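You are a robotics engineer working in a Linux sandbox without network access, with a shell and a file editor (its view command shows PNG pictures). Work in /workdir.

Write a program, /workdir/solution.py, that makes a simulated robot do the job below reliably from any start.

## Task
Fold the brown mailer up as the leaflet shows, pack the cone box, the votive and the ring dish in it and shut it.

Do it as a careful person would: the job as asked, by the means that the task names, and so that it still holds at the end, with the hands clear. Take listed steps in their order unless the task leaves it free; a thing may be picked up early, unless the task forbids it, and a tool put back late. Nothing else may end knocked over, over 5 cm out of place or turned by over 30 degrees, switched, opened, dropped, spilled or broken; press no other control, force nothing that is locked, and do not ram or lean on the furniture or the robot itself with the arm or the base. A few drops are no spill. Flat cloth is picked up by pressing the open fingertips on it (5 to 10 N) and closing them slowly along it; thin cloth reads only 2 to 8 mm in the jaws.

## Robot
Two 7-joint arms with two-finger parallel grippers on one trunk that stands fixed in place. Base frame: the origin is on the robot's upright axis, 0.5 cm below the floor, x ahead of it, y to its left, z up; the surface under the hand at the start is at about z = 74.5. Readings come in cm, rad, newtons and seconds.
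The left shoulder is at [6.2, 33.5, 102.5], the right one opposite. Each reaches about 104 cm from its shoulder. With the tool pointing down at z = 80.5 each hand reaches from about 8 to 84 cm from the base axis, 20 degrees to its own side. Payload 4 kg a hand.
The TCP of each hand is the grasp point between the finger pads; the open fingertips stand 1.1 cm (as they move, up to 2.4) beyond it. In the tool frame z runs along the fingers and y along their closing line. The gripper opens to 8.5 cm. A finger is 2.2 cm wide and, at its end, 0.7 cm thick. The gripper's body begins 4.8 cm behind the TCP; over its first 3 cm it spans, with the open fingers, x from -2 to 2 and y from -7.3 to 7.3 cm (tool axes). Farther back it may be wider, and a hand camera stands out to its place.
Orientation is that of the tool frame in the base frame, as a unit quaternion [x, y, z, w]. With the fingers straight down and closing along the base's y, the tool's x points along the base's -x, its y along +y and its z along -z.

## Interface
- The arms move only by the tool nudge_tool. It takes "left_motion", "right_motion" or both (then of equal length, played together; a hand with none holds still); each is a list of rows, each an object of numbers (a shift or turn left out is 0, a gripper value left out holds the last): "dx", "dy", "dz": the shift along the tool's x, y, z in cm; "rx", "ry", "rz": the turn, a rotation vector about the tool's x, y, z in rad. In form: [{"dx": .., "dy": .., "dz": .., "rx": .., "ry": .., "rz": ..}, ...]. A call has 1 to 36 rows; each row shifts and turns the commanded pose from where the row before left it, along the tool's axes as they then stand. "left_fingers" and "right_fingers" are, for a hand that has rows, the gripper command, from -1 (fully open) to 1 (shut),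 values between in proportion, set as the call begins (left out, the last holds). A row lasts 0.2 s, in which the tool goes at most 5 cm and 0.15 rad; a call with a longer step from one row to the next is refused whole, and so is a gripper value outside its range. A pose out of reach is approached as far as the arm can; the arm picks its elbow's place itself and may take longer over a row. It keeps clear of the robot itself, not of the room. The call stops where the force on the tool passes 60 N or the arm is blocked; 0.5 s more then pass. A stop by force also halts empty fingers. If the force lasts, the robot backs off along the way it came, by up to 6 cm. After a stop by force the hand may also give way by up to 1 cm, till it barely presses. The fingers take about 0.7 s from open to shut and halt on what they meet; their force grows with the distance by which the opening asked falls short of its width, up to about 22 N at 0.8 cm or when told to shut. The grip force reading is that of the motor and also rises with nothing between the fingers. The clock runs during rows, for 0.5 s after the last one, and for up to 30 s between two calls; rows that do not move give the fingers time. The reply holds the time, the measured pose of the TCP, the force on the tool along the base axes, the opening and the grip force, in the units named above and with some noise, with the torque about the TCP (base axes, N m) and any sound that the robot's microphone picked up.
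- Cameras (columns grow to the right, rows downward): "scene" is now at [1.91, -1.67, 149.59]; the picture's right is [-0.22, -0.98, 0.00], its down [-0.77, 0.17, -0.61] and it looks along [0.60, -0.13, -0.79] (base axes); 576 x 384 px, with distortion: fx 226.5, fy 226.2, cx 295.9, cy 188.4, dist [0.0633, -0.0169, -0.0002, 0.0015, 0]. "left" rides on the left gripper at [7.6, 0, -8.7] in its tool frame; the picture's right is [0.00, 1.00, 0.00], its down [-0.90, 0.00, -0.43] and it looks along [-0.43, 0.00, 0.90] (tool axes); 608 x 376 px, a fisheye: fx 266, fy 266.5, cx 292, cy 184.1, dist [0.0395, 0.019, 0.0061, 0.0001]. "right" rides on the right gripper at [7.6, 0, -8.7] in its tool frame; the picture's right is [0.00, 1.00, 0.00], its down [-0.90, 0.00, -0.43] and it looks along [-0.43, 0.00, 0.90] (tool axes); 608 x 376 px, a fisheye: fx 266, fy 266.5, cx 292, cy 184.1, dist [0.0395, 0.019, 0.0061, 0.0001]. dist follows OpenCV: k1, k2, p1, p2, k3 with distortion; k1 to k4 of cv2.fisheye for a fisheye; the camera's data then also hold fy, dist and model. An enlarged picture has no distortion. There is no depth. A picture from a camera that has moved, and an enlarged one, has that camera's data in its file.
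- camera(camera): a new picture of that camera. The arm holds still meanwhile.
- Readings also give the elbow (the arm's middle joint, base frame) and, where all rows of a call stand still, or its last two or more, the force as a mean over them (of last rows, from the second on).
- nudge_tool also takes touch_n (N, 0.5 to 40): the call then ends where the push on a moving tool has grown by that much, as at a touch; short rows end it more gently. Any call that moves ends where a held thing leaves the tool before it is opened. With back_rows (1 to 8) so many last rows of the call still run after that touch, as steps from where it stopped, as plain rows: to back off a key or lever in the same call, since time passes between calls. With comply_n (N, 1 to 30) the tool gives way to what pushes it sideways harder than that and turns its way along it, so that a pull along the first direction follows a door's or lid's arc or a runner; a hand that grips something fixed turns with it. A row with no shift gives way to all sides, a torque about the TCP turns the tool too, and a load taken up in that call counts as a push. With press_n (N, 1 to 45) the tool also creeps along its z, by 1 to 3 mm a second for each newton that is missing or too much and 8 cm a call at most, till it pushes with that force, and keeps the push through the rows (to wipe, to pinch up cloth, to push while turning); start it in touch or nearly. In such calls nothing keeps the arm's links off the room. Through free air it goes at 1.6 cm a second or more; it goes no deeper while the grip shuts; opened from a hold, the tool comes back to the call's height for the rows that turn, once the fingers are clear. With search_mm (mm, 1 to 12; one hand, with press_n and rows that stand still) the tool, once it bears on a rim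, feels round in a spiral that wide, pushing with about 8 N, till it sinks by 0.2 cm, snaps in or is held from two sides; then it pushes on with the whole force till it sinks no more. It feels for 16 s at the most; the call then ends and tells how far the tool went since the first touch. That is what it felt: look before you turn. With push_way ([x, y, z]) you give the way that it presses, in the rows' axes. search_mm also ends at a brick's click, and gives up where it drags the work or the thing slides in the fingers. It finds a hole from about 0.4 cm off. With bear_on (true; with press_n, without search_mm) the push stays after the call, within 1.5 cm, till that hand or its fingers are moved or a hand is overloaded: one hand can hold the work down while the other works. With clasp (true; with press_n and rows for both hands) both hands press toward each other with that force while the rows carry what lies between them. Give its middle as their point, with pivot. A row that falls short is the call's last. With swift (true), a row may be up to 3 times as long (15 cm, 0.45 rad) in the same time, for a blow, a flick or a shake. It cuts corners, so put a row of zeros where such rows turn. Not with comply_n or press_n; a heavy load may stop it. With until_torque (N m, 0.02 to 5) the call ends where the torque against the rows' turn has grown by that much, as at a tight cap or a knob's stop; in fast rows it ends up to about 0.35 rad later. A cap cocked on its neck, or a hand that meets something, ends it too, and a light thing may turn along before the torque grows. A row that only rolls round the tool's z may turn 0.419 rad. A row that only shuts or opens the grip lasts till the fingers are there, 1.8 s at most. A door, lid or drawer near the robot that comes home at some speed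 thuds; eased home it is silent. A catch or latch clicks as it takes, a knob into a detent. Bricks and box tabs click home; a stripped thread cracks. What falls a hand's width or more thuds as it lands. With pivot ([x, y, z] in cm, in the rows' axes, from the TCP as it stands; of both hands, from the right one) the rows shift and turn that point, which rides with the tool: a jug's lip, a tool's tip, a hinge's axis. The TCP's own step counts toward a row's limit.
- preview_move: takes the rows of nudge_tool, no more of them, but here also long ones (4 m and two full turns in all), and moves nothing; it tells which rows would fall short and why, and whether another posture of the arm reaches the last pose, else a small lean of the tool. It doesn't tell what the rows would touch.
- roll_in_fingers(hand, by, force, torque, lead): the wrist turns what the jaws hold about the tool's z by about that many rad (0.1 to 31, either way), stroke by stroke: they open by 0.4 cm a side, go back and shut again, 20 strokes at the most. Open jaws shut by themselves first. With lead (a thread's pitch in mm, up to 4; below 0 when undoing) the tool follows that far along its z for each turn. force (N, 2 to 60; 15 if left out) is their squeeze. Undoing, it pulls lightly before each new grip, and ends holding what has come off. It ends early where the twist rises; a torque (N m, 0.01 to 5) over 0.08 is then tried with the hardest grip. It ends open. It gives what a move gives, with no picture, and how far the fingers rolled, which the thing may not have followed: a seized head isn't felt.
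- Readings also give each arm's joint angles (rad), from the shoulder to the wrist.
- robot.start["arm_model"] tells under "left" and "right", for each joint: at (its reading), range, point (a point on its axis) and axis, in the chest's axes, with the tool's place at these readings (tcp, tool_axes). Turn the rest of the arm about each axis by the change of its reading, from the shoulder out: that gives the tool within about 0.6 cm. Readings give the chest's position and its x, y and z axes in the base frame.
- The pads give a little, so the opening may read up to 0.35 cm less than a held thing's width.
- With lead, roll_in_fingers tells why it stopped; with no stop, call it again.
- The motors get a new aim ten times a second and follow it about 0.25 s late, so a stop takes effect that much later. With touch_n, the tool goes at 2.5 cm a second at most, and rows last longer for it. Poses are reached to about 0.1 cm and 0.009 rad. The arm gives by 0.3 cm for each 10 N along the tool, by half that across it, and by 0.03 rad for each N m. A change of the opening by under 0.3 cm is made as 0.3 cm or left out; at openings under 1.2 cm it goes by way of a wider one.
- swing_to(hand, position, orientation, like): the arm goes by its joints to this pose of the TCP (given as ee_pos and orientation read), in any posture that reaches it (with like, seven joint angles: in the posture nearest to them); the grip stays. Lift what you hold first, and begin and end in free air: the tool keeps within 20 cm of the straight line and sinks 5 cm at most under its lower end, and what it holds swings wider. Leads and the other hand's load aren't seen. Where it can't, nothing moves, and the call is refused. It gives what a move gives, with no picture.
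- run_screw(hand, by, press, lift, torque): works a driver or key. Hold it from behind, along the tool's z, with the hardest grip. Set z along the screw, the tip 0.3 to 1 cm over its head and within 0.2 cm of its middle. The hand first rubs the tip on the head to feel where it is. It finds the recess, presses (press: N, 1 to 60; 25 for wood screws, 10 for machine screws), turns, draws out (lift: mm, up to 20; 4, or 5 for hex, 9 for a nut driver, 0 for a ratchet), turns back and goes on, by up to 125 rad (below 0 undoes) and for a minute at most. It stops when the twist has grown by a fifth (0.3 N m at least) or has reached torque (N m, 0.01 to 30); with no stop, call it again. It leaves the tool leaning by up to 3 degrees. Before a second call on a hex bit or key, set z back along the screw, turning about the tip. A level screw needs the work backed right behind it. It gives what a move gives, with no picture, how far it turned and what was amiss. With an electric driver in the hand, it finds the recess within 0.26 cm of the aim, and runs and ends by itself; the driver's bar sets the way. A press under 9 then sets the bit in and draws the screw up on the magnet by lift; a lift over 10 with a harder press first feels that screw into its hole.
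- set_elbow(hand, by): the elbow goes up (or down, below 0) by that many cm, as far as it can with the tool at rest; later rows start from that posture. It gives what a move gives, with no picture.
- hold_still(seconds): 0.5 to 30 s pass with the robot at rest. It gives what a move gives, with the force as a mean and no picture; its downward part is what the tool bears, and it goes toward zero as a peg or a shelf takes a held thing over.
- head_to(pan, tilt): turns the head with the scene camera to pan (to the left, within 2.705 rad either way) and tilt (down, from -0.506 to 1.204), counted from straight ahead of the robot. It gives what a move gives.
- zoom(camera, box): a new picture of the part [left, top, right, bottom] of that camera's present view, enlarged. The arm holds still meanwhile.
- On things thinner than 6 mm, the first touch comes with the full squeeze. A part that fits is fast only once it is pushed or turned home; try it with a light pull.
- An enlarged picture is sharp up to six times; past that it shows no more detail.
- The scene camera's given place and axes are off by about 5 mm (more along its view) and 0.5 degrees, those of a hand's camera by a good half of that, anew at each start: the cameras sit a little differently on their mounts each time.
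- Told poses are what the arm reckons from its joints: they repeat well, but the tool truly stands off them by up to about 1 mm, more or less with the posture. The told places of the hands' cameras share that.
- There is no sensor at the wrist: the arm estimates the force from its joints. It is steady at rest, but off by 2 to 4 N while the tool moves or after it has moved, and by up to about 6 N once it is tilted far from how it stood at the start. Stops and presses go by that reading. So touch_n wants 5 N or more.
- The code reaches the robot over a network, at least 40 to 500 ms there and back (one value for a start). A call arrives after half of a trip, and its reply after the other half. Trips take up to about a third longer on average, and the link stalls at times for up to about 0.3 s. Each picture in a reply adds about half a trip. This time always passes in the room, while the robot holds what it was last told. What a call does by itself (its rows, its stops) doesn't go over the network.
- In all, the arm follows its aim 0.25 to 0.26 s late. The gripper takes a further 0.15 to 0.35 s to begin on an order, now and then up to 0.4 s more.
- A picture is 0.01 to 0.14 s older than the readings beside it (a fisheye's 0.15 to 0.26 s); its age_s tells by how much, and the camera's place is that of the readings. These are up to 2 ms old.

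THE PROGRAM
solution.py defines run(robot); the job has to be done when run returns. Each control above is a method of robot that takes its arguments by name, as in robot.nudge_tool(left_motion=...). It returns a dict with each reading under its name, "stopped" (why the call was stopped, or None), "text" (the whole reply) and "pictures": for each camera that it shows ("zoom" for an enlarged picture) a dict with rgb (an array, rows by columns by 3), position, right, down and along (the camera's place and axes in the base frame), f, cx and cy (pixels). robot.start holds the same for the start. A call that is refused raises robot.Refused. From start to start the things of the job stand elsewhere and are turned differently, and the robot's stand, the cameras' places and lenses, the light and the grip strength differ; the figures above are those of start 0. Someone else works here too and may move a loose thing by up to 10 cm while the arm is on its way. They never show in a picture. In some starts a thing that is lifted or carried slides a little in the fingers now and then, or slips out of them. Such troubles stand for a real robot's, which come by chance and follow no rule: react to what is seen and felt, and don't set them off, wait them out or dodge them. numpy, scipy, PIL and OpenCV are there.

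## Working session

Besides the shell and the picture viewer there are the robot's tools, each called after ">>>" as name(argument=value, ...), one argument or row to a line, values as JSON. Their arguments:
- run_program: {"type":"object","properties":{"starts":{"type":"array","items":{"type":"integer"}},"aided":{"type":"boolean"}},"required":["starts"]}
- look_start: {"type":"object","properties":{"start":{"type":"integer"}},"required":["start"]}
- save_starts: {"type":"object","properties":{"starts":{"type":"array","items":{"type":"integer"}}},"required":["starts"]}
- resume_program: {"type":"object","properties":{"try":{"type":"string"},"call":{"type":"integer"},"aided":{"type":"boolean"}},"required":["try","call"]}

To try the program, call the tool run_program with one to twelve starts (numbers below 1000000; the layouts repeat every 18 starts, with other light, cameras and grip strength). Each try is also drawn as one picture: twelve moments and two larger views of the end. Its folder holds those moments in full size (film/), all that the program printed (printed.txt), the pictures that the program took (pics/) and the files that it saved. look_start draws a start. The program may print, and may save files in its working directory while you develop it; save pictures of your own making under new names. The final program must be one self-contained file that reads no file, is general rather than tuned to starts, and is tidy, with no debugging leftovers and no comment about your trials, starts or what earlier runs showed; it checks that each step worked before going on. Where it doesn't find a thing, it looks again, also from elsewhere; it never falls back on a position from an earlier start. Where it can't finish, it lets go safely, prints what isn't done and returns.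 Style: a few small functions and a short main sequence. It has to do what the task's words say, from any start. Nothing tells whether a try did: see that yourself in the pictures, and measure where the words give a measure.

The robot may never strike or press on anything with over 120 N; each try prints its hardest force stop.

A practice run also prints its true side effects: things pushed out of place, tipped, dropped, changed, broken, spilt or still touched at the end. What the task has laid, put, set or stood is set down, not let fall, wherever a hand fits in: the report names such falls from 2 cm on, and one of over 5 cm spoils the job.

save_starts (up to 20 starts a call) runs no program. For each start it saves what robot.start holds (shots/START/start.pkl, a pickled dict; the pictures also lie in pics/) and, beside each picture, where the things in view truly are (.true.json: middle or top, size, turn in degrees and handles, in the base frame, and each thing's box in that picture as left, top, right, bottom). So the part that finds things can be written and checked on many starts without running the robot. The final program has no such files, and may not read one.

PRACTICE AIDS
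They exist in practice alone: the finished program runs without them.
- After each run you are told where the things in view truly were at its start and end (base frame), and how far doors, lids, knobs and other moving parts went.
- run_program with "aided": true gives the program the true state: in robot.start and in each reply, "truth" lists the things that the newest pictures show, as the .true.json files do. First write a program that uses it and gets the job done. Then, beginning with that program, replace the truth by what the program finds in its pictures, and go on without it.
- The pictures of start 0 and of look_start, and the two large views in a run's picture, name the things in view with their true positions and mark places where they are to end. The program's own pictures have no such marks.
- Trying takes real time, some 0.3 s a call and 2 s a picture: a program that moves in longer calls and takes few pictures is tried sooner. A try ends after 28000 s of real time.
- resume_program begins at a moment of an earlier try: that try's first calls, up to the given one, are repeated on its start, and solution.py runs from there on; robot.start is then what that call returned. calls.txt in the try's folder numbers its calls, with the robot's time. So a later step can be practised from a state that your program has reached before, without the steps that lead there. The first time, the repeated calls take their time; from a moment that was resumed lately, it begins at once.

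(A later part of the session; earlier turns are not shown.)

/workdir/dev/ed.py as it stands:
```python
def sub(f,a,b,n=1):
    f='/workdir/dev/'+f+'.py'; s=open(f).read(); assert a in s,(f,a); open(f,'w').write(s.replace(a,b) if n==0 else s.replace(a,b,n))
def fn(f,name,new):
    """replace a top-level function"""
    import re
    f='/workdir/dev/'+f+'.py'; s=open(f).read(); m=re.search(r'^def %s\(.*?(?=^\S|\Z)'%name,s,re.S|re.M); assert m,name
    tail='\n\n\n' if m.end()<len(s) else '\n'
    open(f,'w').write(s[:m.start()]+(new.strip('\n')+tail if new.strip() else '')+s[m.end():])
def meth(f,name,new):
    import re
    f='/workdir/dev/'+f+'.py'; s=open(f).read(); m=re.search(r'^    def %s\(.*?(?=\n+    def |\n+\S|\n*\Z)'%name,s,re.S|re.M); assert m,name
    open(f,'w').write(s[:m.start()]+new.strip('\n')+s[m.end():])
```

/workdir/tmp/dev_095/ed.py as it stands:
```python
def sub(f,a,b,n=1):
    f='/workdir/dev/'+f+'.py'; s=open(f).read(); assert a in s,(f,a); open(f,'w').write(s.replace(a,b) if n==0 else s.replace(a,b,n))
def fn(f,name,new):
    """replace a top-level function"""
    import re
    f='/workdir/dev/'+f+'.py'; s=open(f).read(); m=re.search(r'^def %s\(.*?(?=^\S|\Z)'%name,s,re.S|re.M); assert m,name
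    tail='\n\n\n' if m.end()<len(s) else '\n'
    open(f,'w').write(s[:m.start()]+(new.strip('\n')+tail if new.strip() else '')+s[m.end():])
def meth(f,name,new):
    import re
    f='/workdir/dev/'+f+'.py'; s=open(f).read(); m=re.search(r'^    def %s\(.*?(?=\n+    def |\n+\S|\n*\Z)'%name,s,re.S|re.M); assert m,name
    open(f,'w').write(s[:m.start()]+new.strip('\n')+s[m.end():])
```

```bash
cd /workdir && ls && cat dev/final && wc -l dev/*.py tmp/final_101.py && cat dev/main.py
```

```text
__pycache__
dev
pics
runs
shots
solution.py
start0
tmp
#!/bin/bash
cd /workdir; cat dev/core.py dev/see.py dev/fold.py dev/pack.py dev/main.py | grep -vE "^\s*log\(" > solution.py; python3 -m py_compile solution.py; wc solution.py; grep -n "log(" solution.py
   325 dev/core.py
    16 dev/cv.py
    79 dev/dry.py
    21 dev/dry2.py
    31 dev/e1.py
    21 dev/e2.py
    16 dev/e3.py
    23 dev/e4.py
    28 dev/e5.py
    23 dev/e6.py
    18 dev/e7.py
    12 dev/ed.py
   284 dev/fold.py
    18 dev/hand.py
    91 dev/lib0.py
    16 dev/m.py
   268 dev/main.py
    73 dev/pack.py
   169 dev/see.py
    60 dev/spy.py
    22 dev/t1.py
     5 dev/t10.py
    18 dev/t11.py
    12 dev/t12.py
     6 dev/t13.py
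    13 dev/t14.py
    27 dev/t15.py
     8 dev/t2.py
     9 dev/t3.py
    12 dev/t4.py
    10 dev/t5.py
    18 dev/t6.py
     4 dev/t7.py
    12 dev/t8.py
     2 dev/t9.py
    15 dev/top.py
  1108 tmp/final_101.py
  2893 total


# ---------------------------------------------------------------- the job

SPOTS = (-3, -17), (-3, 17), (10, -22), (10, 22), (-13, 0)
WORK_SPOT, WORK_PLAY = vec(53, -4, 5), vec(1.5, 4.5, 4.5)
LID_ROOM = np.array([(0, 4, 10), (0, -4, 10), (7, 7, 8), (7, -7, 8)])
SIDES_ROOM = np.array([*LID_ROOM, (3, 12, 5), (-3, 12, 5), (-1, -21, 5.5), (-1, -24, 4)])


def find(rig, eyes, shape, views):
    """The pose of a thing in the base frame; where the views lack it, the hands go and look from elsewhere."""
    lookouts = [(-12, 25), (14, 0), (12, 25), (0, 25)]
    while True:
        pose, score = search(views, shape, rig.origin)
        log('  search', shape.name, pose[0], '%.2f' % score)
        if score > 0.43 + 0.03 * len(lookouts):
            return eyes.fit(views, shape, pose)[0]
        if not lookouts:
            raise Trouble(f"the {shape.name} was not found")
        lookout = lookouts.pop()
        for hand in SIDE:
            park(rig, hand, *lookout)
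        views = eyes.look()


def survey(rig, eyes):
    """Finds the wall and the blank, feels how high it lies and sets the cameras right by its outline."""
    rig.travel, rig.wall = 20, find_wall(eyes.first, rig.origin[2])
    for hand in SIDE:
        rig.unwind(hand)
    rig.place(find(rig, eyes, BLANK, eyes.first))
    views, heights = [], []
    for hand in SIDE:
        park(rig, hand)
    for hand in SIDE:
        high, low = (tips_at((2, 4 * SIDE[hand], z), outward(hand, v=15 * SIDE[hand])) for z in (16, 4.5))
        rig.reach(hand, 0, high, low)
        views += eyes.look(hand)
        rig.move(hand, low)
        if not rig.touch(hand, -8 * Z):
            raise Trouble("the table was not felt")
        heights.append(rig.tip(hand)[2] - 0.62)
        park(rig, hand)
    rig.origin[2] += min(heights)
    views += eyes.look()
    rig.place(eyes.fit(views, BLANK, find(rig, eyes, BLANK, views[-3:]), mounts=True)[0])
    rig.travel, rig.wall = 11, find_wall(eyes.first + views, rig.origin[2])
    return eyes.first + views


def work_spot(rig, views, circles):
    """The pose nearest to where both arms work best that keeps off the wall and has these circles (u, v, radius) free."""
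    points = grid(0.5, rig.origin[2])

    def cells(places):
        return (places - points[0, 0]).T[:2] / 0.5

    def cost(spot):
        pose = spot * (1, 1, 0), turn(Z, spot[2])
        room = ndimage.map_coordinates(clearance, cells(placed(circles[:, :2], pose)), order=1) - circles[:, 2]
        room = np.r_[room, placed([(0, -24)], pose) @ rig.wall[0] - rig.wall[1] - 9]
        return np.sum(((spot - WORK_SPOT) / WORK_PLAY) ** 2) + 3 * np.sum(np.minimum(0, room) ** 2)

    blank = cells(placed(1.06 * BLANK.outline, (rig.origin, rig.axes)))
    free = cv2.fillPoly(np.uint8(bare(views, points)), [np.int32(blank[::-1].T.round())], 1)
    clearance = 0.5 * ndimage.distance_transform_edt(ndimage.median_filter(free, 5))
    x, y, yaw = min(np.mgrid[40:66, -30:30, 0:40:5].reshape(3, -1).T, key=cost)
    return vec(x, y, rig.origin[2]), turn(Z, yaw)


def slide(rig, hand, pose):
    """Eases the holding hand's push, takes it to another pose and presses down again."""
    rig.move(hand, shifted(rig.pose(hand), 0.4 * Z), shifted(pose, 0.4 * Z), step=0.7)
    rig.bear(hand, 30)


def draw(rig, hand, spot):
    """Draws the held mailer over the table to a spot; tells whether that was needed."""
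    shift, R = rig.to_frame(spot)
    log('  slide by', shift, heading(R[:, 0]))
    needed = np.linalg.norm(shift) > 2 or abs(heading(R[:, 0])) > 6
    if needed:
        slide(rig, hand, carried((shift, R), rig.pose(hand)))
    return needed


def draw_by_ear(rig, eyes, spot):
    """The mailer may swing about the held ear's crease, so it is looked for on that arc and the ear is set straight again."""
    def look():
        park(rig, "right")
        guesses = [rig.to_base((pivot - turn(Z, a) @ pivot, turn(Z, a))) for a in sorted(range(-30, 19, 6), key=abs)]
        rig.place(eyes.best_fit(eyes.look("right", "scene"), RIGHT_SIDE, guesses))

    pivot, straight = vec(WALL_U, EAR_V, 0), rig.pose("left")
    for _ in range(3):
        if draw(rig, "left", spot):
            look()
    for _ in range(2):
        if abs(rig.pose("left")[0][1] - straight[0][1]) > 0.5:
            rig.ride(None)
            slide(rig, "left", straight)
            look()


def covered(rig, view, spots):
    """Whether the view shows card at all the spots of any group."""
    log('  check', view.shows(rig.origin + np.array(spots, ndmin=3) @ rig.axes.T, CARD).ravel())
    return view.shows(rig.origin + np.array(spots, ndmin=3) @ rig.axes.T, CARD).min(1).max() > 0.9


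def fold(rig, eyes, step, hand, spots, shape=None):
    """Does a fold until the panel has left the spots where it was before; with a shape, the mailer is measured anew."""
    for _ in range(4):
        step(rig, hand)
        views = eyes.look(hand, OTHER[hand], "scene") if shape else eyes.look(hand)
        if shape:
            rig.place(eyes.fit(views, shape, (rig.origin, rig.axes))[0])
        if not covered(rig, views[0], np.multiply(spots, (1, SIDE[hand], 1))):
            return
        log('  AGAIN', step.__name__, hand)
    raise Trouble(f"{step.__name__} did not work on the {hand}")


def pin(rig, eyes, hand):
    """Pins the blank down, and once more if it turns out to lie elsewhere."""
    for _ in range(3):
        hold_down(rig, hand)
        before, views = rig.origin, eyes.look()
        rig.place(eyes.best_fit(views, BLANK, [(before, rig.axes), search(views, BLANK, before, 12)[0]]))
        log('  pin', rig.origin - before)
        if np.linalg.norm(rig.origin - before) < 1.5:
            return
        let_go(rig, hand)
    raise Trouble("the blank could not be pinned down")


def fold_flat(rig, eyes):
    """The folds that are made on the flat blank."""
    pin(rig, eyes, "right")
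    fold(rig, eyes, fold_front_wall, "left", [(-11, v, 0) for v in (-7, -3, 3, 7)], BLANK)
    fold(rig, eyes, fold_front_ear, "left", (-6.9, 13, 2.5), BLANK)
    fold(rig, eyes, fold_back_ear, "left", (9, 13, 0), BLANK)
    fold(rig, eyes, crease_side, "left", (0, 18, 0), BLANK)
    park(rig, "left")
    let_go(rig, "right")
    park(rig, "right")
    pin(rig, eyes, "left")
    fold(rig, eyes, fold_back_ear, "right", (9, 13, 0), BLANK)
    let_go(rig, "left")


def lock_side(rig, hand):
    rig.clicks = 0
    for _ in range(3):
        roll_side(rig, hand)
        if rig.clicks:
            return
    raise Trouble(f"the {hand} side's tabs did not click home")


def fold_back_wall(rig, eyes, spot):
    """Raises the back wall, hands it to the left hand and draws the mailer to a spot; once more if the wall slips back."""
    hold_wall(rig, "left", -WALL_U, 3, outward("left", v=15), -X)
    for degrees in (0, 44, 44):
        raise_back_wall(rig, "right", degrees)
        let_go(rig, "left", 3.5)
        rig.shift("left", (12 - rig.tip("left")[1]) * Y)
        hold_wall(rig, "left", 2.2, 8.7, turn(Z, 8) @ tool(0, u=-12), spot=spot)
        let_go(rig, "right", 3)
        park(rig, "right")
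        draw_by_ear(rig, eyes, spot)
        park(rig, "right", 8)
        if not covered(rig, *eyes.look("right"), (10.5, -12, 12.5)):
            return
        log('  AGAIN back wall')
        rig.grip("left", 2)
        rig.bear("left", 15)
    raise Trouble("the back wall does not stay up")


def fold_sides(rig, eyes):
    fold(rig, eyes, fold_front_ear, "right", (-6.9, 13, 2.5))
    fold(rig, eyes, crease_side, "right", (3.5, 21, 0))
    lock_side(rig, "right")
    hold_wall(rig, "right", -2.2, -EAR_V, tool(180, u=-14))
    let_go(rig, "left", 3)
    lock_side(rig, "left")
    let_go(rig, "right", 3)


def measure(rig, eyes, first="left"):
    """Parks both hands and takes the box's pose anew."""
    for hand in (first, OTHER[first]):
        park(rig, hand)
    views = eyes.look()
    pose, count = eyes.fit(views, BOX, (rig.origin, rig.axes))
    log('  box', rig.to_frame(pose)[0], heading(rig.to_frame(pose)[1][:, 0]), count)
    if count > 40:
        rig.place(pose)
    return views


def fold_lid(rig, eyes, spot):
    for hand in SIDE:
        holder = OTHER[hand]
        hold_wall(rig, holder, -WALL_U, 5.3 * SIDE[holder], outward(holder, v=14 * SIDE[holder]), spot=spot)
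        if hand == "left":
            draw(rig, holder, spot)
            fold_flap(rig, hand)
        fold(rig, eyes, fold_wing, hand, (6.3, 12.3, 13))
        let_go(rig, holder, 3)
        measure(rig, eyes)


def choose_plan(rig, views, good, pose, bias, room):
    """The first way of fetching a thing that leaves the arm this much room, if there is one."""
    spots = [spot for spot in SPOTS if bare(views, placed(regular(12, 4) + spot, (rig.origin, rig.axes))).all()]
    return next((plan for plan in plans(good, pose[0], heading(pose[1][:, 0]), spots, bias)
                 if rig.route(plan.hand, plan.path[3:0:-1] + plan.path)[1] > room), None)


def pack(rig, eyes):
    """Puts the goods into the box, looking anew after each go."""
    views, seen = measure(rig, eyes), None
    for good in GOODS:
        for bias, room in zip((0, 0, 50, -50, 0, 90, -90, 0, 0, 0), [0.3] * 3 + [-0.5] * 3 + [-1] * 4):
            plan = choose_plan(rig, views, good, rig.to_frame(seen or find(rig, eyes, good.shape, views)), bias, room)
            if plan:
                seen = pick(rig, eyes, good.shape, plan)
                put(rig, plan)
                views = measure(rig, eyes, plan.hand)
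                log('  inside', good.shape.name, '%.2f' % search(views, good.shape, rig.origin, 8)[1])
                if search(views, good.shape, rig.origin, 8)[1] > 0.33:
                    break
        else:
            raise Trouble(f"the {good.shape.name} is not in the box")


def withdraw(rig, hand):
    """Sets down what the hand may hold, opens it and lifts it clear."""
    with suppress(Trouble, rig.robot.Refused):
        if rig.holds(hand) and rig.gap(hand) > 0.4:
            rig.touch(hand, -rig.tip(hand)[2] * Z, step=0.4)
        let_go(rig, hand, rig.gap(hand) + 1.5)


def run(robot):
    rig, eyes = Rig(robot), Eyes(robot)
    undone = ["folding the mailer", "packing the goods", "shutting the lid"]
    try:
        views = survey(rig, eyes)
        sides_spot, lid_spot = (work_spot(rig, views, circles) for circles in (SIDES_ROOM, LID_ROOM))
        fold_flat(rig, eyes)
        fold_back_wall(rig, eyes, sides_spot)
        fold_sides(rig, eyes)
        undone.pop(0)
        pack(rig, eyes)
        undone.pop(0)
        fold_lid(rig, eyes, lid_spot)
        nearer = "left" if rig.origin[1] > -8 else "right"
        tip_lid(rig, nearer)
        fold(rig, eyes, shut_lid, nearer, [[(u, -8.5, z) for z in (7.2, 7.6, 8)] for u in (-4.5, 0, 4)], BOX)
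        print("The mailer is folded, packed and shut.")
    except (Trouble, robot.Refused) as trouble:
        print(f"Not done: {', '.join(undone)} ({trouble}).")
        for hand in SIDE:
            withdraw(rig, hand)
```

```bash
cd /workdir && cat dev/fold.py
```

```text
# ---------------------------------------------------------------- folding

CREASE_TIME = 5.0
LEANS = 0, -8, 8, -16, -24, -32
HINGE_Z, WALL_U, WALL_V, EAR_V, HEIGHT, EAR = 0.15, 6.15, 9.58, 9.25, 6.11, 5.55
LID_HINGE, FLAP_HINGE = vec(6.2, 0, 6.26), vec(6.45, 0, 18.15)


def outward(hand, **lean):
    """Fingers closing along u, the camera on the hand's own side."""
    return tool(180 + 90 * SIDE[hand], **lean)


def park(rig, hand, ahead=0, wide=0):
    """Takes a hand aside, from where its camera sees the mailer and that side of the table, or tilted to look farther out."""
    side = SIDE[hand]
    places = [[tips_at((ahead + u, v * side, rig.travel + 2), tool(180 - 90 * side, u, (v - 10 - wide) * side))]
              for v in (22, 17) for u in (0, -8, 8, -16)]
    rig.reach(hand, 0, *rig.roomy(hand, places, 3))


def hold_down(rig, hand):
    """Pins the flat blank to the table with the shut fingers."""
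    v, lean = (1.5, 25) if hand == "left" else (2.6, -38)
    pins = [[tips_at((3.5, v, 1.8), turn(Z, a * SIDE[hand]) @ outward(hand, v=lean))] for a in (0, -15, 15, 30)]
    rig.reach(hand, 0, *rig.roomy(hand, pins))
    if not rig.touch(hand, -2 * Z):
        raise Trouble("the blank was not felt")
    rig.bear(hand, 42)


def hold_wall(rig, hand, u, v, axes, top=(0, 0, 0), spot=None):
    """Holds the mailer by an upright panel, whose top may stand off its foot, and presses it on the table."""
    way = [tips_at(point, axes, 0.3) for point in (vec(u, v, 5) + top, (u, v, 2.8), (u, v, 1.3))]
    drawn = carried(rig.to_frame(spot), way[2]) if spot else way[2]
    rig.reach(hand, 3.5, *rig.roomy(hand, [[*way, drawn], [*way, (way[2][0], drawn[1])]]))
    rig.move(hand, way[1])
    rig.grip(hand, 1.3)
    rig.move(hand, way[2])
    rig.touch(hand, -1.5 * Z)
    rig.pinch(hand)
    rig.bear(hand, 30)


def let_go(rig, hand, gap=0.0, away=None):
    if rig.holder and rig.holder[0] == hand:
        rig.ride(None)
    rig.move(hand, rig.pose(hand))
    rig.grip(hand, gap)
    if away:
        rig.move(hand, away, step=0.7)
    rig.rise(hand)


def on_flap(hinge, out, degrees, radius):
    """A point on the back of a flap that is raised by this angle."""
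    a = np.radians(degrees)
    return hinge + radius * (np.cos(a) * out + np.sin(a) * Z) + HINGE_Z * (np.sin(a) * out - np.cos(a) * Z)


def pry(rig, hand, hinge, out, length, newtons, then):
    """Lifts a flat flap by its edge with the side of the shut fingers, so that it stays partly up."""
    def finger(degrees, off, up=0.0):
        return tips_at(on_flap(hinge, out, degrees, length) + off * out + up * Z, then[0][1], 0, -out)

    rig.reach(hand, 0, finger(0, -2.2, 1), finger(0, 0.8), finger(52, -1), *then[::4])
    rig.move(hand, finger(0, 0.8, 0.7), step=0.6)
    idle = rig.force(hand)
    rig.touch(hand, -1.3 * Z)
    table, bite = np.clip(rig.tip(hand)[2], -0.2, 0.2), 0.15
    rig.move(hand, finger(0, 0.7, table + 0.06), finger(0, -bite, table + 0.06), step=0.15)
    length = (rig.tip(hand, -out) - hinge) @ out
    rig.move(hand, finger(0, 0.15, table + 0.06), finger(0, 0.1, table - 0.12), finger(0, -bite, table - 0.08), step=0.1)
    for _ in range(8):
        missing = newtons - (rig.force(hand) - idle) @ out
        log('  edge %.2f z %.2f bite %.2f missing %.1f' % ((rig.tip(hand, -out) - hinge) @ out - length, rig.tip(hand)[2] - table, bite, missing))
        if missing < 1.5:
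            break
        bite = min(bite + 0.5, bite + missing / 20, newtons / 8)
        rig.move(hand, finger(0, -bite, table - 0.05), step=0.1)
    more = max(0.35, 0.55 * bite)
    rig.move(hand, *[finger(a, -bite - more * min(1, a / 10), table) for a in 52 * np.linspace(0.1, 1, 20) ** 2])
    rig.wait(1.5)
    rig.move(hand, finger(42, 1.3), finger(20, 1.2))


def behind(hinge, out, length, axes, degrees):
    """The shut fingers pushing on the back of a flap that is raised by this angle."""
    if degrees < 90:
        point = on_flap(hinge, out, degrees, length - 0.25) - np.interp(degrees, [50, 90], [1.5, 1.0]) * Z
    else:
        point = on_flap(hinge, out, degrees, length - 1.2)
    return tips_at(point, axes, 0, -out)


def crease(rig, hand, way, out):
    """Follows a flap round, holds it there till the crease has set, and lets it back."""
    rig.move(hand, shifted(way[0], 1.4 * out), *way)
    rig.wait(CREASE_TIME)
    back = way[:len(way) // 3:-2]
    rig.move(hand, *back, shifted(back[-1], 1.5 * out))
    rig.rise(hand)


def fold_front_wall(rig, hand):
    side = SIDE[hand]
    way = [behind(vec(-WALL_U, 6.5 * side, HINGE_Z), -X, HEIGHT, tool(180, v=10 * side), a) for a in range(20, 143, 4)]
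    pry(rig, hand, vec(-WALL_U, 2 * side, HINGE_Z), -X, HEIGHT, 18, way)
    crease(rig, hand, way, -X)


def fold_front_ear(rig, hand):
    """Sweeps an ear of the standing front wall round into the box, creases it and sets the wall up again."""
    side = SIDE[hand]

    def finger(degrees):
        a = np.radians(degrees)
        axes = tool(90 + 90 * side, -15 * np.cos(a), 15 * side * max(0, np.sin(a)))
        return tips_at((-6.5 + 4.7 * np.sin(a), side * (EAR_V + 4.7 * np.cos(a)), 2), axes)

    way = [finger(a) for a in range(-60, 136, 5)]
    rig.reach(hand, 0, *way[::3])
    rig.move(hand, *way)
    rig.wait(CREASE_TIME)
    rig.move(hand, *way[:20:-2])
    rig.reach(hand, 0, tips_at((-9.5, 6 * side, 5), tool(180), 0, X))
    rig.shift(hand, 3.2 * X)
    rig.shift(hand, -2.5 * X, step=0.15)
    rig.rise(hand)


def fold_back_ear(rig, hand):
    out = SIDE[hand] * Y
    hinge = vec(8.8, 0, HINGE_Z) + EAR_V * out
    way = rig.roomy(hand, [[behind(hinge, out, EAR, outward(hand, u=lean), a) for a in range(20, 157, 4)] for lean in LEANS])
    pry(rig, hand, hinge, out, EAR, 6, way)
    crease(rig, hand, way, out)


def crease_side(rig, hand):
    """Pries a side's inner wall off the table and creases the outer wall, which then stands half up."""
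    out = SIDE[hand] * Y
    arc = (7.5, 11, 14.5, 17.6, 19.3, 20.8, 22), (10.1, 9.7, 8.3, 6, 3, 0.9, 0.6)
    way = [tips_at(v * out + (-1, 0, np.interp(v, *arc)), tool(270), 0, -out) for v in np.linspace(22, 7.5, 30)]
    pry(rig, hand, vec(-1, 0, HINGE_Z) + (WALL_V + 6.3) * out, out, 6.27, 10, way)
    crease(rig, hand, way, out)


def raise_back_wall(rig, hand, start):
    """Takes the back wall by the corner of its ear, turns it up until the ear meets the floor, and eases it back a little."""
    def grasp(degrees, lean):
        axes = tool(0, u=lean + 15 - degrees / 4.5)
        return tips_at(hinge + turn(Y, -degrees) @ vec(3.8, 0, 5.0) + 0.6 * axes[:, 2], axes)

    hinge, ease = vec(WALL_U, SIDE[hand] * EAR_V, HINGE_Z), turn(Y, 4.5)
    way = rig.roomy(hand, [[grasp(a, lean) for a in range(start, 89, 2)] for lean in LEANS])
    rig.reach(hand, 3, *way[::11])
    rig.pinch(hand)
    rig.move(hand, *way)
    rig.travel = 27
    for _ in range(16):
        before = rig.tip(hand)
        rest = vec(0.8, hinge[1], 1.6) - before
        rig.shift(hand, 0.4 * rest / np.linalg.norm(rest), step=0.2)
        if rig.tip(hand)[2] < 2.3 or rig.tip(hand)[2] > before[2] - 0.1 and rig.force(hand)[2] > 22:
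            break
    rig.move(hand, carried((hinge - ease @ hinge, ease), rig.pose(hand)))
    if rig.tip(hand)[2] > 4.2 or not rig.holds(hand):
        raise Trouble("the back wall did not come up")


def roll_side(rig, hand):
    """Stands a side up, sharpens its inner crease by a squeeze, and rolls the inner wall over the ears."""
    def finger(v, z, gap, lean=15):
        return tips_at((np.interp(lean, [15, 36], [-1.5, 2.5]), SIDE[hand] * v, z), tool(180, u=-lean), gap, SIDE[hand] * Y)

    def sweep(gap, first, *last):
        return [finger(v, z, gap) for v, z in (first, (17, 8.3), (11, 8.0), (8, 7.8), (6.2, 7.4), (5.7, 6.5), *last)]

    bend, sharpen, roll = sweep(0, (21, 5.5), (5.7, 5), (5.7, 13)), sweep(6.4, (17, 13), (4, 4), (4, 2.4)), sweep(5.8, (17, 13), (5.7, 5.5))
    closing = (5.4, 5.2, 4.8, 15), (5.4, 3.6, 4.1, 15), (6.4, 2.6, 3.2, 20), (7.4, 2.2, 2.2, 36), (8.2, 1.8, 1.4, 36)
    home, away = finger(8.55, 1.5, 1.4, 36), finger(7.7, 8, 3)
    rig.reach(hand, 0, *bend, *sharpen, *roll, finger(*closing[1]), home, away)
    rig.move(hand, *bend, step=0.7)
    rig.grip(hand, 6.4)
    rig.move(hand, *sharpen, step=0.7)
    slack = rig.gap(hand)
    rig.squeeze(hand, 6.1, 5, lambda: rig.gap(hand) < slack - 0.15)
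    rig.grip(hand, 8.2)
    rig.shift(hand, 10.5 * Z)
    rig.grip(hand, 5.8)
    rig.move(hand, *roll, step=0.7)
    for v, z, gap, lean in closing:
        rig.move(hand, finger(v, z, gap, lean), step=0.7)
        rig.grip(hand, gap)
        if rig.gap(hand) > gap + 1.2 or rig.force(hand)[2] > 14:
            break
    else:
        rig.move(hand, home, step=0.3)
        press_tabs(rig, hand)
    let_go(rig, hand, rig.gap(hand) + 2, away)


def press_tabs(rig, hand):
    """Presses the double wall down with the palm while the fingers by turns squeeze it and ease off, till both tabs click."""
    for gap in [0.65, 1.35] * 5 + [0.65]:
        rig.grip(hand, gap)
        if rig.gap(hand) < 1.5:
            rig.press(hand, 43)
            rig.press(hand, 0 if rig.clicks > 1 else 49)
        rig.wait(2)
        if rig.clicks > 1:
            break


def fold_flap(rig, hand):
    """Turns the tuck flap over by its side edge, then presses it on, leaving it the spring that will hold the lid shut."""
    def grasp(degrees, v=5.9):
        R = turn(Y, -degrees)
        return tips_at(FLAP_HINGE + R @ vec(0, v, 3.8), R @ tool(270, v=87))

    away = grasp(65, 12), tips_at((4, 12, 27), outward(hand, v=25))
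    rig.reach(hand, 4, tips_at((6, 14, 27), outward(hand, v=30)), grasp(0, 12), grasp(0), grasp(55), grasp(110), *away)
    rig.move(hand, grasp(0, 12), grasp(0))
    rig.pinch(hand)
    rig.move(hand, *[grasp(a) for a in range(5, 111, 5)])
    rig.wait(CREASE_TIME)
    rig.pinch(hand)
    rig.move(hand, *[grasp(a) for a in range(105, 64, -10)])
    rig.grip(hand, 3)
    rig.move(hand, *away)
    way = [tips_at(FLAP_HINGE + (-ahead, 3, up), outward(hand, v=25)) for ahead, up in ((4.6, 3), (4.6, -2), (3.5, -3.3))]
    rig.reach(hand, 0, *way)
    rig.move(hand, *way, step=0.7)
    rig.wait(CREASE_TIME)
    rig.move(hand, *way[::-1], step=0.7)
    rig.travel = 21.5


def fold_wing(rig, hand):
    """Sweeps a wing of the standing lid round until it lies against the lid."""
    side = SIDE[hand]

    def finger(degrees):
        u, v = np.interp(degrees, [60, 110, 175], [9, -5, -30]), np.interp(degrees, [60, 140], [14, 26])
        point = vec(6.3, 8.5 * side, 8.6) + turn(Z, side * degrees) @ vec(1.25, 2.6 * side, 0)
        return tips_at(point, tool(180 + side * min(degrees, 115), u, side * v))

    way = [finger(a) for a in range(-30, 176, 5)]
    rig.reach(hand, 0, tips_at((10, 11 * side, 19), tool(180 - 30 * side, -5, 14 * side)), *way[::5], way[19])
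    rig.move(hand, *way)
    rig.wait(CREASE_TIME)
    rig.move(hand, *way[:18:-2])
    park(rig, hand)


def tip_lid(rig, hand):
    """Tips the lid forward by its ridge, so that it stays leaning."""
    way = [tips_at(LID_HINGE + turn(Y, -a) @ vec(0.1, 0, 11.2), outward(hand, v=8 * SIDE[hand]), 1.6) for a in range(0, 61, 2)]
    rig.reach(hand, 1.6, shifted(way[0], 2 * Z), way[-1])
    rig.move(hand, *way, step=0.5)
    rig.wait(CREASE_TIME)
    rig.grip(hand, 8.5)


def shut_lid(rig, hand):
    """Presses the leaning lid home with one finger while the other steers the flap in; ends looking across the lid."""
    def straddle(degrees, gap, lean=0):
        return tips_at(LID_HINGE + turn(Y, -degrees) @ vec(HINGE_Z, 0, 5.5), outward(hand, u=lean, v=8 * SIDE[hand]), gap, -X)

    onto = tips_at((0.5, 0, 18.5), outward(hand), 8), straddle(24, 8, 20), straddle(35, 8, 20), straddle(47, 8, 9)
    stages = (49, 6.8, 7), (53, 5.8, -5), (62, 5.8, -14), (71, 5.8, -14), (74, 6.6, -11), (77, 7.4, -6), (81, 8.5, 0)
    away = shifted(straddle(81, 8.5), 6 * Z), tips_at((-3.5, 13 * SIDE[hand], 13), outward(hand, v=25 * SIDE[hand]), 8.5)
    rig.reach(hand, 8, *onto, straddle(*stages[3]), straddle(90, 8.5), *away)
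    rig.move(hand, *onto, step=0.5)
    for degrees, gap, lean in stages:
        rig.move(hand, straddle(degrees, gap, lean), step=0.3)
        rig.grip(hand, gap)
    rig.press(hand, 24)
    rig.wait(2 * CREASE_TIME)
    rig.move(hand, straddle(81, 8.5), step=0.15)
    rig.move(hand, *away)
```

```bash
cd /workdir && python3 - <<'E'
exec(open('/workdir/dev/ed.py').read())
sub('main','''    for _ in range(4):
        step(rig, hand)''','''    for _ in range(6):
        step(rig, hand)''')
E
dev/final; cp solution.py tmp/final_102.py; sed -n 1,330p solution.py
```

```text
 1108  6502 51283 solution.py
356:    logs = np.log(cv2.GaussianBlur(np.float32(picture["rgb"]), (0, 0), 0.9) + 4)
import re
from collections import namedtuple
from contextlib import suppress
from itertools import product

import cv2
import numpy as np
from scipy import ndimage
from scipy.spatial.distance import cdist
from scipy.spatial.transform import Rotation

X, Y, Z = np.eye(3)
SIDE = {"left": 1, "right": -1}
OTHER = {"left": "right", "right": "left"}


class Trouble(Exception):
    """A step could not be done."""


# ---------------------------------------------------------------- poses

def vec(*parts):
    return np.array(parts, float)


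def turn(axis, degrees):
    """Rotation matrix about an axis of any length."""
    return Rotation.from_rotvec(np.radians(degrees) * np.asarray(axis) / max(np.linalg.norm(axis), 1e-9)).as_matrix()


def heading(way):
    return np.degrees(np.arctan2(way[1], way[0]))


def tool(spin, u=0.0, v=0.0):
    """Fingers down, spun about the vertical, with the wrist leaning toward u and v (degrees)."""
    return turn(np.cross(Z, [u, v, 0]), np.hypot(u, v)) @ turn(Z, spin) @ np.diag([-1.0, 1, -1])


def tip_offset(axes, gap, facing=None):
    """From the TCP to the middle of the fingertips, or to their working edge that faces a given way."""
    x, y, _ = (0, 0, 0) if facing is None else np.asarray(facing) @ axes
    edge = (1.1 * np.sign(x), 0) if abs(x) > abs(y) else (0, -gap / 2 * np.sign(y))
    return axes @ vec(*edge, np.sqrt(5.75 ** 2 - (gap / 2 - 0.57) ** 2) - 3.31)


def tips_at(point, axes, gap=0.0, facing=None):
    return np.asarray(point, float) - tip_offset(axes, gap, facing), axes


def shifted(pose, way):
    return pose[0] + way, pose[1]


def carried(frame, pose):
    """A pose that is given within a frame, as seen from outside it."""
    return frame[0] + frame[1] @ pose[0], frame[1] @ pose[1]


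def in_steps(path, step):
    """Cuts a path into steps that fit a row."""
    way = [path[0]]
    for (p, R), (q, S) in zip(path, path[1:]):
        r = Rotation.from_matrix(R.T @ S).as_rotvec()
        count = 1 + int(max(np.linalg.norm(q - p) / step, np.linalg.norm(r) / 0.14))
        way += [(p + k * (q - p), R @ Rotation.from_rotvec(k * r).as_matrix()) for k in np.arange(1, count + 1) / count]
    return way


def rows(poses):
    """Rows for nudge_tool that lead from each pose to the next."""
    steps = [np.r_[R.T @ (q - p), Rotation.from_matrix(R.T @ S).as_rotvec()] for (p, R), (q, S) in zip(poses, poses[1:])]
    return [dict(zip(("dx", "dy", "dz", "rx", "ry", "rz"), step.tolist())) for step in steps]


# ---------------------------------------------------------------- arms

class Arm:
    """Kinematics of one arm in the base frame, for many postures at once."""

    HAND = np.array([(0, 0, -22, 4), (0, 0, -13, 4.2), (5, 2.5, -15, 2.8), (5, -2.5, -15, 2.8), (8, 0, -10, 2.2),
                     (-4, 0, -10, 2.3), (0, 4.8, -6, 2.3), (0, -4.8, -6, 2.3), (0, 0, 0, 2.4)])
    RADII = np.r_[[5.5] * 4, [5] * 4, HAND[:, 3]]
    CORNERS = np.r_[1, 2, 3, 4, 3, 2, 2, 2, 0 * HAND[:, 3]]  # how far the joints' housings may stand out of the balls

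    def __init__(self, model, chest):
        self.model, self.chest = {key: np.array(value) for key, value in model.items()}, chest

    def shape(self, joints):
        """Points and axes of the joints, and the tool's position and axes."""
        R, t, points, axes = np.tile(np.eye(3), (len(joints), 1, 1)), self.chest, [], []
        for point, axis, angle in zip(self.model["point"], self.model["axis"], (joints - self.model["at"]).T):
            points.append(R @ point + t)
            axes.append(R @ axis)
            R = R @ Rotation.from_rotvec(np.outer(angle, axis)).as_matrix()
            t = points[-1] - R @ point
        return np.stack(points, 1), np.stack(axes, 1), R @ self.model["tcp"] + t, R @ self.model["tool_axes"].T

    def solve(self, pose, joints, rounds):
        """Moves postures to a pose by the least joint motion, as the robot does; also gives what they miss it by."""
        for _ in range(rounds):
            points, axes, tcp, R = self.shape(joints)
            miss = np.hstack([(pose[0] - tcp) / 30, Rotation.from_matrix(pose[1] @ R.swapaxes(1, 2)).as_rotvec()])
            J = np.concatenate([np.cross(axes, tcp[:, None] - points) / 30, axes], 2)
            step = (J @ np.linalg.solve(J.swapaxes(1, 2) @ J + 1e-4 * np.eye(6), miss[..., None]))[..., 0]
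            joints = joints + step / np.maximum(1, np.abs(step).max(1, keepdims=True) / 0.4)
        return joints, np.linalg.norm(miss, axis=1)

    def balls(self, joints):
        """Middles of balls that cover the arm and the hand."""
        points, _, tcp, R = self.shape(joints)
        limbs = [points[:, a] + k * (points[:, a + 2] - points[:, a]) for a in (1, 3) for k in (0.25, 0.5, 0.75, 1)]
        return np.concatenate([np.stack(limbs, 1), tcp[:, None] + self.HAND[:, :3] @ R.swapaxes(1, 2)], 1)

    def play(self, joints):
        """How far the joints are from their ends, not counting the stretch in which the robot swings the elbow to spare them."""
        low, high = self.model["range"].T
        play = np.minimum(joints - low, high - joints)
        return (play - np.clip(play, 0, (0.35, 0, 0.35, 0, 0.35, 0, 0))).min(1)


class Rig:
    """The robot, driven in the mailer's frame: u toward the lid, v to the left, z up from the table."""

    def __init__(self, robot):
        self.robot, self.state = robot, robot.start
        self.arms = {hand: Arm(robot.start["arm_model"][hand], vec(*robot.start["chest position"])) for hand in SIDE}
        self.origin, self.axes = vec(50, 0, 74.5), np.eye(3)
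        self.aim = {hand: self.reading(hand) for hand in SIDE}
        self.holder, self.clicks = None, 0
        self.wall = Y, -100.0
        self.travel = 11.0

    def reading(self, hand):
        return vec(*self.state[hand + "_ee_pos"]), Rotation.from_quat(self.state[hand + "_orientation"]).as_matrix()

    def joints(self, hand):
        return np.array([self.state[hand + "_joint angles"]])

    def to_base(self, pose):
        return carried((self.origin, self.axes), pose)

    def to_frame(self, pose):
        return self.axes.T @ (pose[0] - self.origin), self.axes.T @ pose[1]

    def pose(self, hand):
        return self.to_frame(self.reading(hand))

    def gap(self, hand):
        return self.state[hand + "_gripper_width"]

    def holds(self, hand, newtons=3.5):
        return self.gap(hand) > 0.12 and self.state[hand + "_grasp_force"] > newtons

    def tip(self, hand, facing=None):
        position, axes = self.pose(hand)
        return position + tip_offset(axes, self.gap(hand), facing)

    def force(self, hand):
        return self.axes.T @ self.state[hand + "_contact_force"]

    def ride(self, hand):
        """From now on the frame goes along with this hand, which holds the mailer."""
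        self.holder = hand and (hand, self.tip(hand), self.pose(hand)[1][:, 1])

    def place(self, pose):
        """Sets the frame to the mailer's pose as seen."""
        self.origin, self.axes = pose
        self.ride(self.holder and self.holder[0])

    def take(self, reply):
        self.state = reply
        self.clicks += reply["text"].count("click")
        if self.holder:
            hand, tip, across = self.holder
            self.axes = self.axes @ turn(Z, np.degrees(np.arcsin(np.cross(across, self.pose(hand)[1][:, 1])[2])))
            self.origin[:2] += (self.axes @ (self.tip(hand) - tip))[:2]

    def go(self, hand, path, step, **options):
        """Runs a hand through poses and gives why it stopped early; card that flicks past the fingers or jolts the holder doesn't count."""
        path = [self.to_base(pose) for pose in path]
        for _ in range(20):
            way = in_steps([self.aim[hand], *path], step)
            self.take(self.robot.nudge_tool(**{hand + "_motion": rows(way[:37])}, **options))
            why = "out of reach" if "out of reach" in self.state["text"] else self.state["stopped"]
            hitch = re.search(rf"row (\d+).*(left the tool|{OTHER[hand]} hand.: the force)", self.state["text"])
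            self.aim[hand] = self.reading(hand) if why else way[:37][-1]
            path = way[int(hitch[1]) if hitch else 37:]
            if hitch and self.holder and "force" in hitch[2]:
                self.bear(self.holder[0], 35)
            if not hitch and (why or not path):
                break
        return why

    def move(self, hand, *path, step=4.5, **options):
        why = self.go(hand, path, step, **options)
        if why == "out of reach" or why and np.linalg.norm(self.pose(hand)[0] - path[-1][0]) > 1:
            raise Trouble(f"the {hand} hand was stopped: {why}")

    def touch(self, hand, way, newtons=5.0, step=0.12):
        """Feels along `way`; tells whether the hand met something."""
        return "force" in (self.go(hand, [shifted(self.to_frame(self.aim[hand]), way)], step, touch_n=newtons) or "")

    def shift(self, hand, way, **options):
        self.move(hand, shifted(self.to_frame(self.aim[hand]), way), **options)

    def rise(self, hand):
        """Draws the hand straight up until its fingertips are at the travelling height."""
        if self.tip(hand)[2] < self.travel - 0.5:
            self.move(hand, self.above(self.pose(hand)))

    def grip(self, hand, gap):
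        self.take(self.robot.nudge_tool(**{hand + "_motion": [{"dz": 0.0}], hand + "_fingers": max(-1.0, float(1 - gap / 4.25))}))

    def squeeze(self, hand, first, last, enough):
        """Closes in small steps from one opening toward another; tells whether it was enough."""
        for gap in np.arange(first, last, -0.32):
            self.grip(hand, gap)
            if enough():
                return True
        return False

    def pinch(self, hand):
        self.grip(hand, 0)
        if not self.holds(hand):
            raise Trouble(f"the {hand} hand missed the card")

    def press(self, hand, newtons):
        """Pushes down in small steps until the hand feels this force."""
        for _ in range(16):
            if np.linalg.norm(self.force(hand)) < newtons:
                self.go(hand, [shifted(self.to_frame(self.aim[hand]), -0.3 * Z)], 0.2)

    def bear(self, hand, newtons):
        """Presses down and keeps doing so; the frame then goes along with this hand."""
        down = self.aim[hand][1].T @ -Z
        self.take(self.robot.nudge_tool(**{hand + "_motion": [{"dz": 0.0}] * 4}, press_n=newtons, bear_on=True, push_way=down.tolist()))
        self.aim[hand] = self.reading(hand)[0] - 0.04 * newtons * Z, self.aim[hand][1]
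        self.ride(hand)

    def wait(self, seconds):
        self.take(self.robot.hold_still(seconds=seconds))

    def room(self, hand, joints):
        """How far postures keep from the wall, the robot's trunk and shoulder, the other arm and the joints' ends (cm)."""
        arm, other = self.arms[hand], OTHER[hand]
        balls, others = arm.balls(joints), self.arms[other].balls(self.joints(other))[0]
        (x, y, z), shoulder = balls.transpose(2, 0, 1), arm.model["point"][0]
        gaps = [balls @ self.wall[0] - self.wall[1] - Arm.CORNERS, np.hypot(x + 2, y) - 8, np.maximum(x - 14, z - 90),
                np.where(Arm.RADII < 5, np.hypot(x - shoulder[0], y - shoulder[1]) - 9, np.inf),
                (cdist(balls.reshape(-1, 3), others) - Arm.RADII).min(1).reshape(x.shape) - 1]
        return np.minimum((np.min(gaps, 0) - Arm.RADII).min(1), 25 * arm.play(joints))

    def follow(self, hand, path, joints):
        """The room and the wrist's bend at each step, as rows lead postures down to a path, along it and up again."""
        rooms, bends = [], []
        for pose in in_steps([self.above(path[0]), *path, self.above(path[-1])], 4.0):
            joints, miss = self.arms[hand].solve(self.to_base(pose), joints, 2)
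            rooms.append(np.minimum(self.room(hand, joints), np.where(miss < 0.05, np.inf, -2 * np.tanh(5 * miss))))
            bends.append(np.abs(joints[:, 5]))
        return rooms, bends

    def route(self, hand, path, stoop=0.0):
        """The postures by which to swing to a path so that the arm has most room there and along it, and that room."""
        arm, now, here, there = self.arms[hand], self.joints(hand), self.reading(hand)[0], self.to_base(self.above(path[0]))
        aim = -SIDE[hand] * np.radians(heading(there[0] - arm.model["point"][1]))
        seeds = vec(aim, 0.6, 0, 1.5, 0, 0.8, 0) + np.random.default_rng(0).uniform(-1, 1, (150, 7)) * (1.2, 0.6, 1.5, 0.5, 2, 1, 3)
        joints = (arm.solve(there, np.vstack([now, seeds]), 25)[0] + np.pi) % (2 * np.pi) - np.pi
        change, route, (rooms, bends) = joints - now, [], self.follow(hand, path, joints)
        for k in np.arange(1, 13) / 12:
            level, (position, axes) = here[2] + k * (there[0][2] - here[2]), arm.shape(now + k * change)[2:]
            between, miss = arm.solve((np.maximum(position, (-np.inf, -np.inf, level)), axes), now + k * change, 3)
            sound = (miss < 0.02) & (arm.balls(between)[..., 2].min(1) > level - 1) & (np.abs(joints[:, 1]) >= stoop)
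            rooms.append(np.where(sound, self.room(hand, between) + max(0, 3 - self.room(hand, now)[0]), -20))
            route.append(between)
        cost = np.abs(joints[:, 2] + 0.2) + 0.3 * np.abs(change[:, :6]).max(1) + (joints[:, 5] < 0)
        cramp = np.interp(rooms, [-20, -0.2, 0, 2, 7], [99, 20, 7, 2, 0])
        best = np.argmin(cost + cramp.max(0) + cramp.mean(0) + np.interp(np.min(bends, 0), [0, 0.3], [8, 0]))
        stride = 12 // min(4, 1 + int(np.abs(change[best, :6]).max() / 0.5))
        return np.array(route)[stride - 1::stride, best], np.min(rooms, 0)[best]

    def roomy(self, hand, paths, ample=1.0):
        """The first of several paths that leaves the arm ample room, else the best of them."""
        rooms = []
        while len(rooms) < len(paths) and max(rooms, default=0) < ample:
            rooms.append(self.route(hand, paths[len(rooms)])[1])
        return paths[np.argmax(rooms)]

    def above(self, pose):
        return shifted(pose, max(0.0, self.travel - pose[0][2] - tip_offset(pose[1], 0)[2]) * Z)

    def swing(self, hand, route):
        """Goes through postures by the joints, or by rows where the robot finds no such way."""
        for joints, position, axes in zip(route, *self.arms[hand].shape(route)[2:]):
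            try:
                self.take(self.robot.swing_to(hand=hand, position=position.tolist(), like=joints.tolist(),
                                              orientation=Rotation.from_matrix(axes).as_quat().tolist()))
            except self.robot.Refused:
                turns = self.arms[hand].shape(np.linspace(self.joints(hand)[0], joints, 8))[3]
                self.move(hand, *map(self.to_frame, zip(np.linspace(self.reading(hand)[0], position, 8), turns)))
            self.aim[hand] = self.reading(hand)
            if "left the tool" not in (self.state["stopped"] or "left the tool"):
                raise Trouble(f"the {hand} arm was stopped: {self.state['stopped']}")

    def unwind(self, hand):
        """Brings an arm whose shoulder is bent over backward into the usual posture."""
        now = self.joints(hand)[0]
        if now[1] < 0:
            self.swing(hand, np.linspace(now, [0.1, 0.1, 0, 1.7, 0, 1.35, now[6]], 4)[1:])

    def reach(self, hand, gap, *path):
        """Brings the hand over the work to the first pose of a path, in a posture that suits the rest of it."""
        self.rise(hand)
        if abs(self.gap(hand) - gap) > 0.15:
            self.grip(hand, gap)
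        for stoop in (0, 0.08):  # with the upper arm bolt upright, a swing may end in another posture than asked
            route, room = self.route(hand, path, stoop)
            if room < -3:
                raise Trouble(f"the {hand} arm has no room for its next move")
            self.swing(hand, route)
            if abs(route[-1][1]) > 0.08 or np.min(self.follow(hand, path, self.joints(hand))[0]) > min(0, room - 1):
                break
        self.move(hand, self.above(path[0]), path[0])


# ---------------------------------------------------------------- seeing

CAMERAS = "left", "right", "scene"
CARD, TEAL, PURPLE, YELLOW = (0.35, -0.15), (-0.35, 0.12), (0.29, 0.36), (0.38, -0.54)
```

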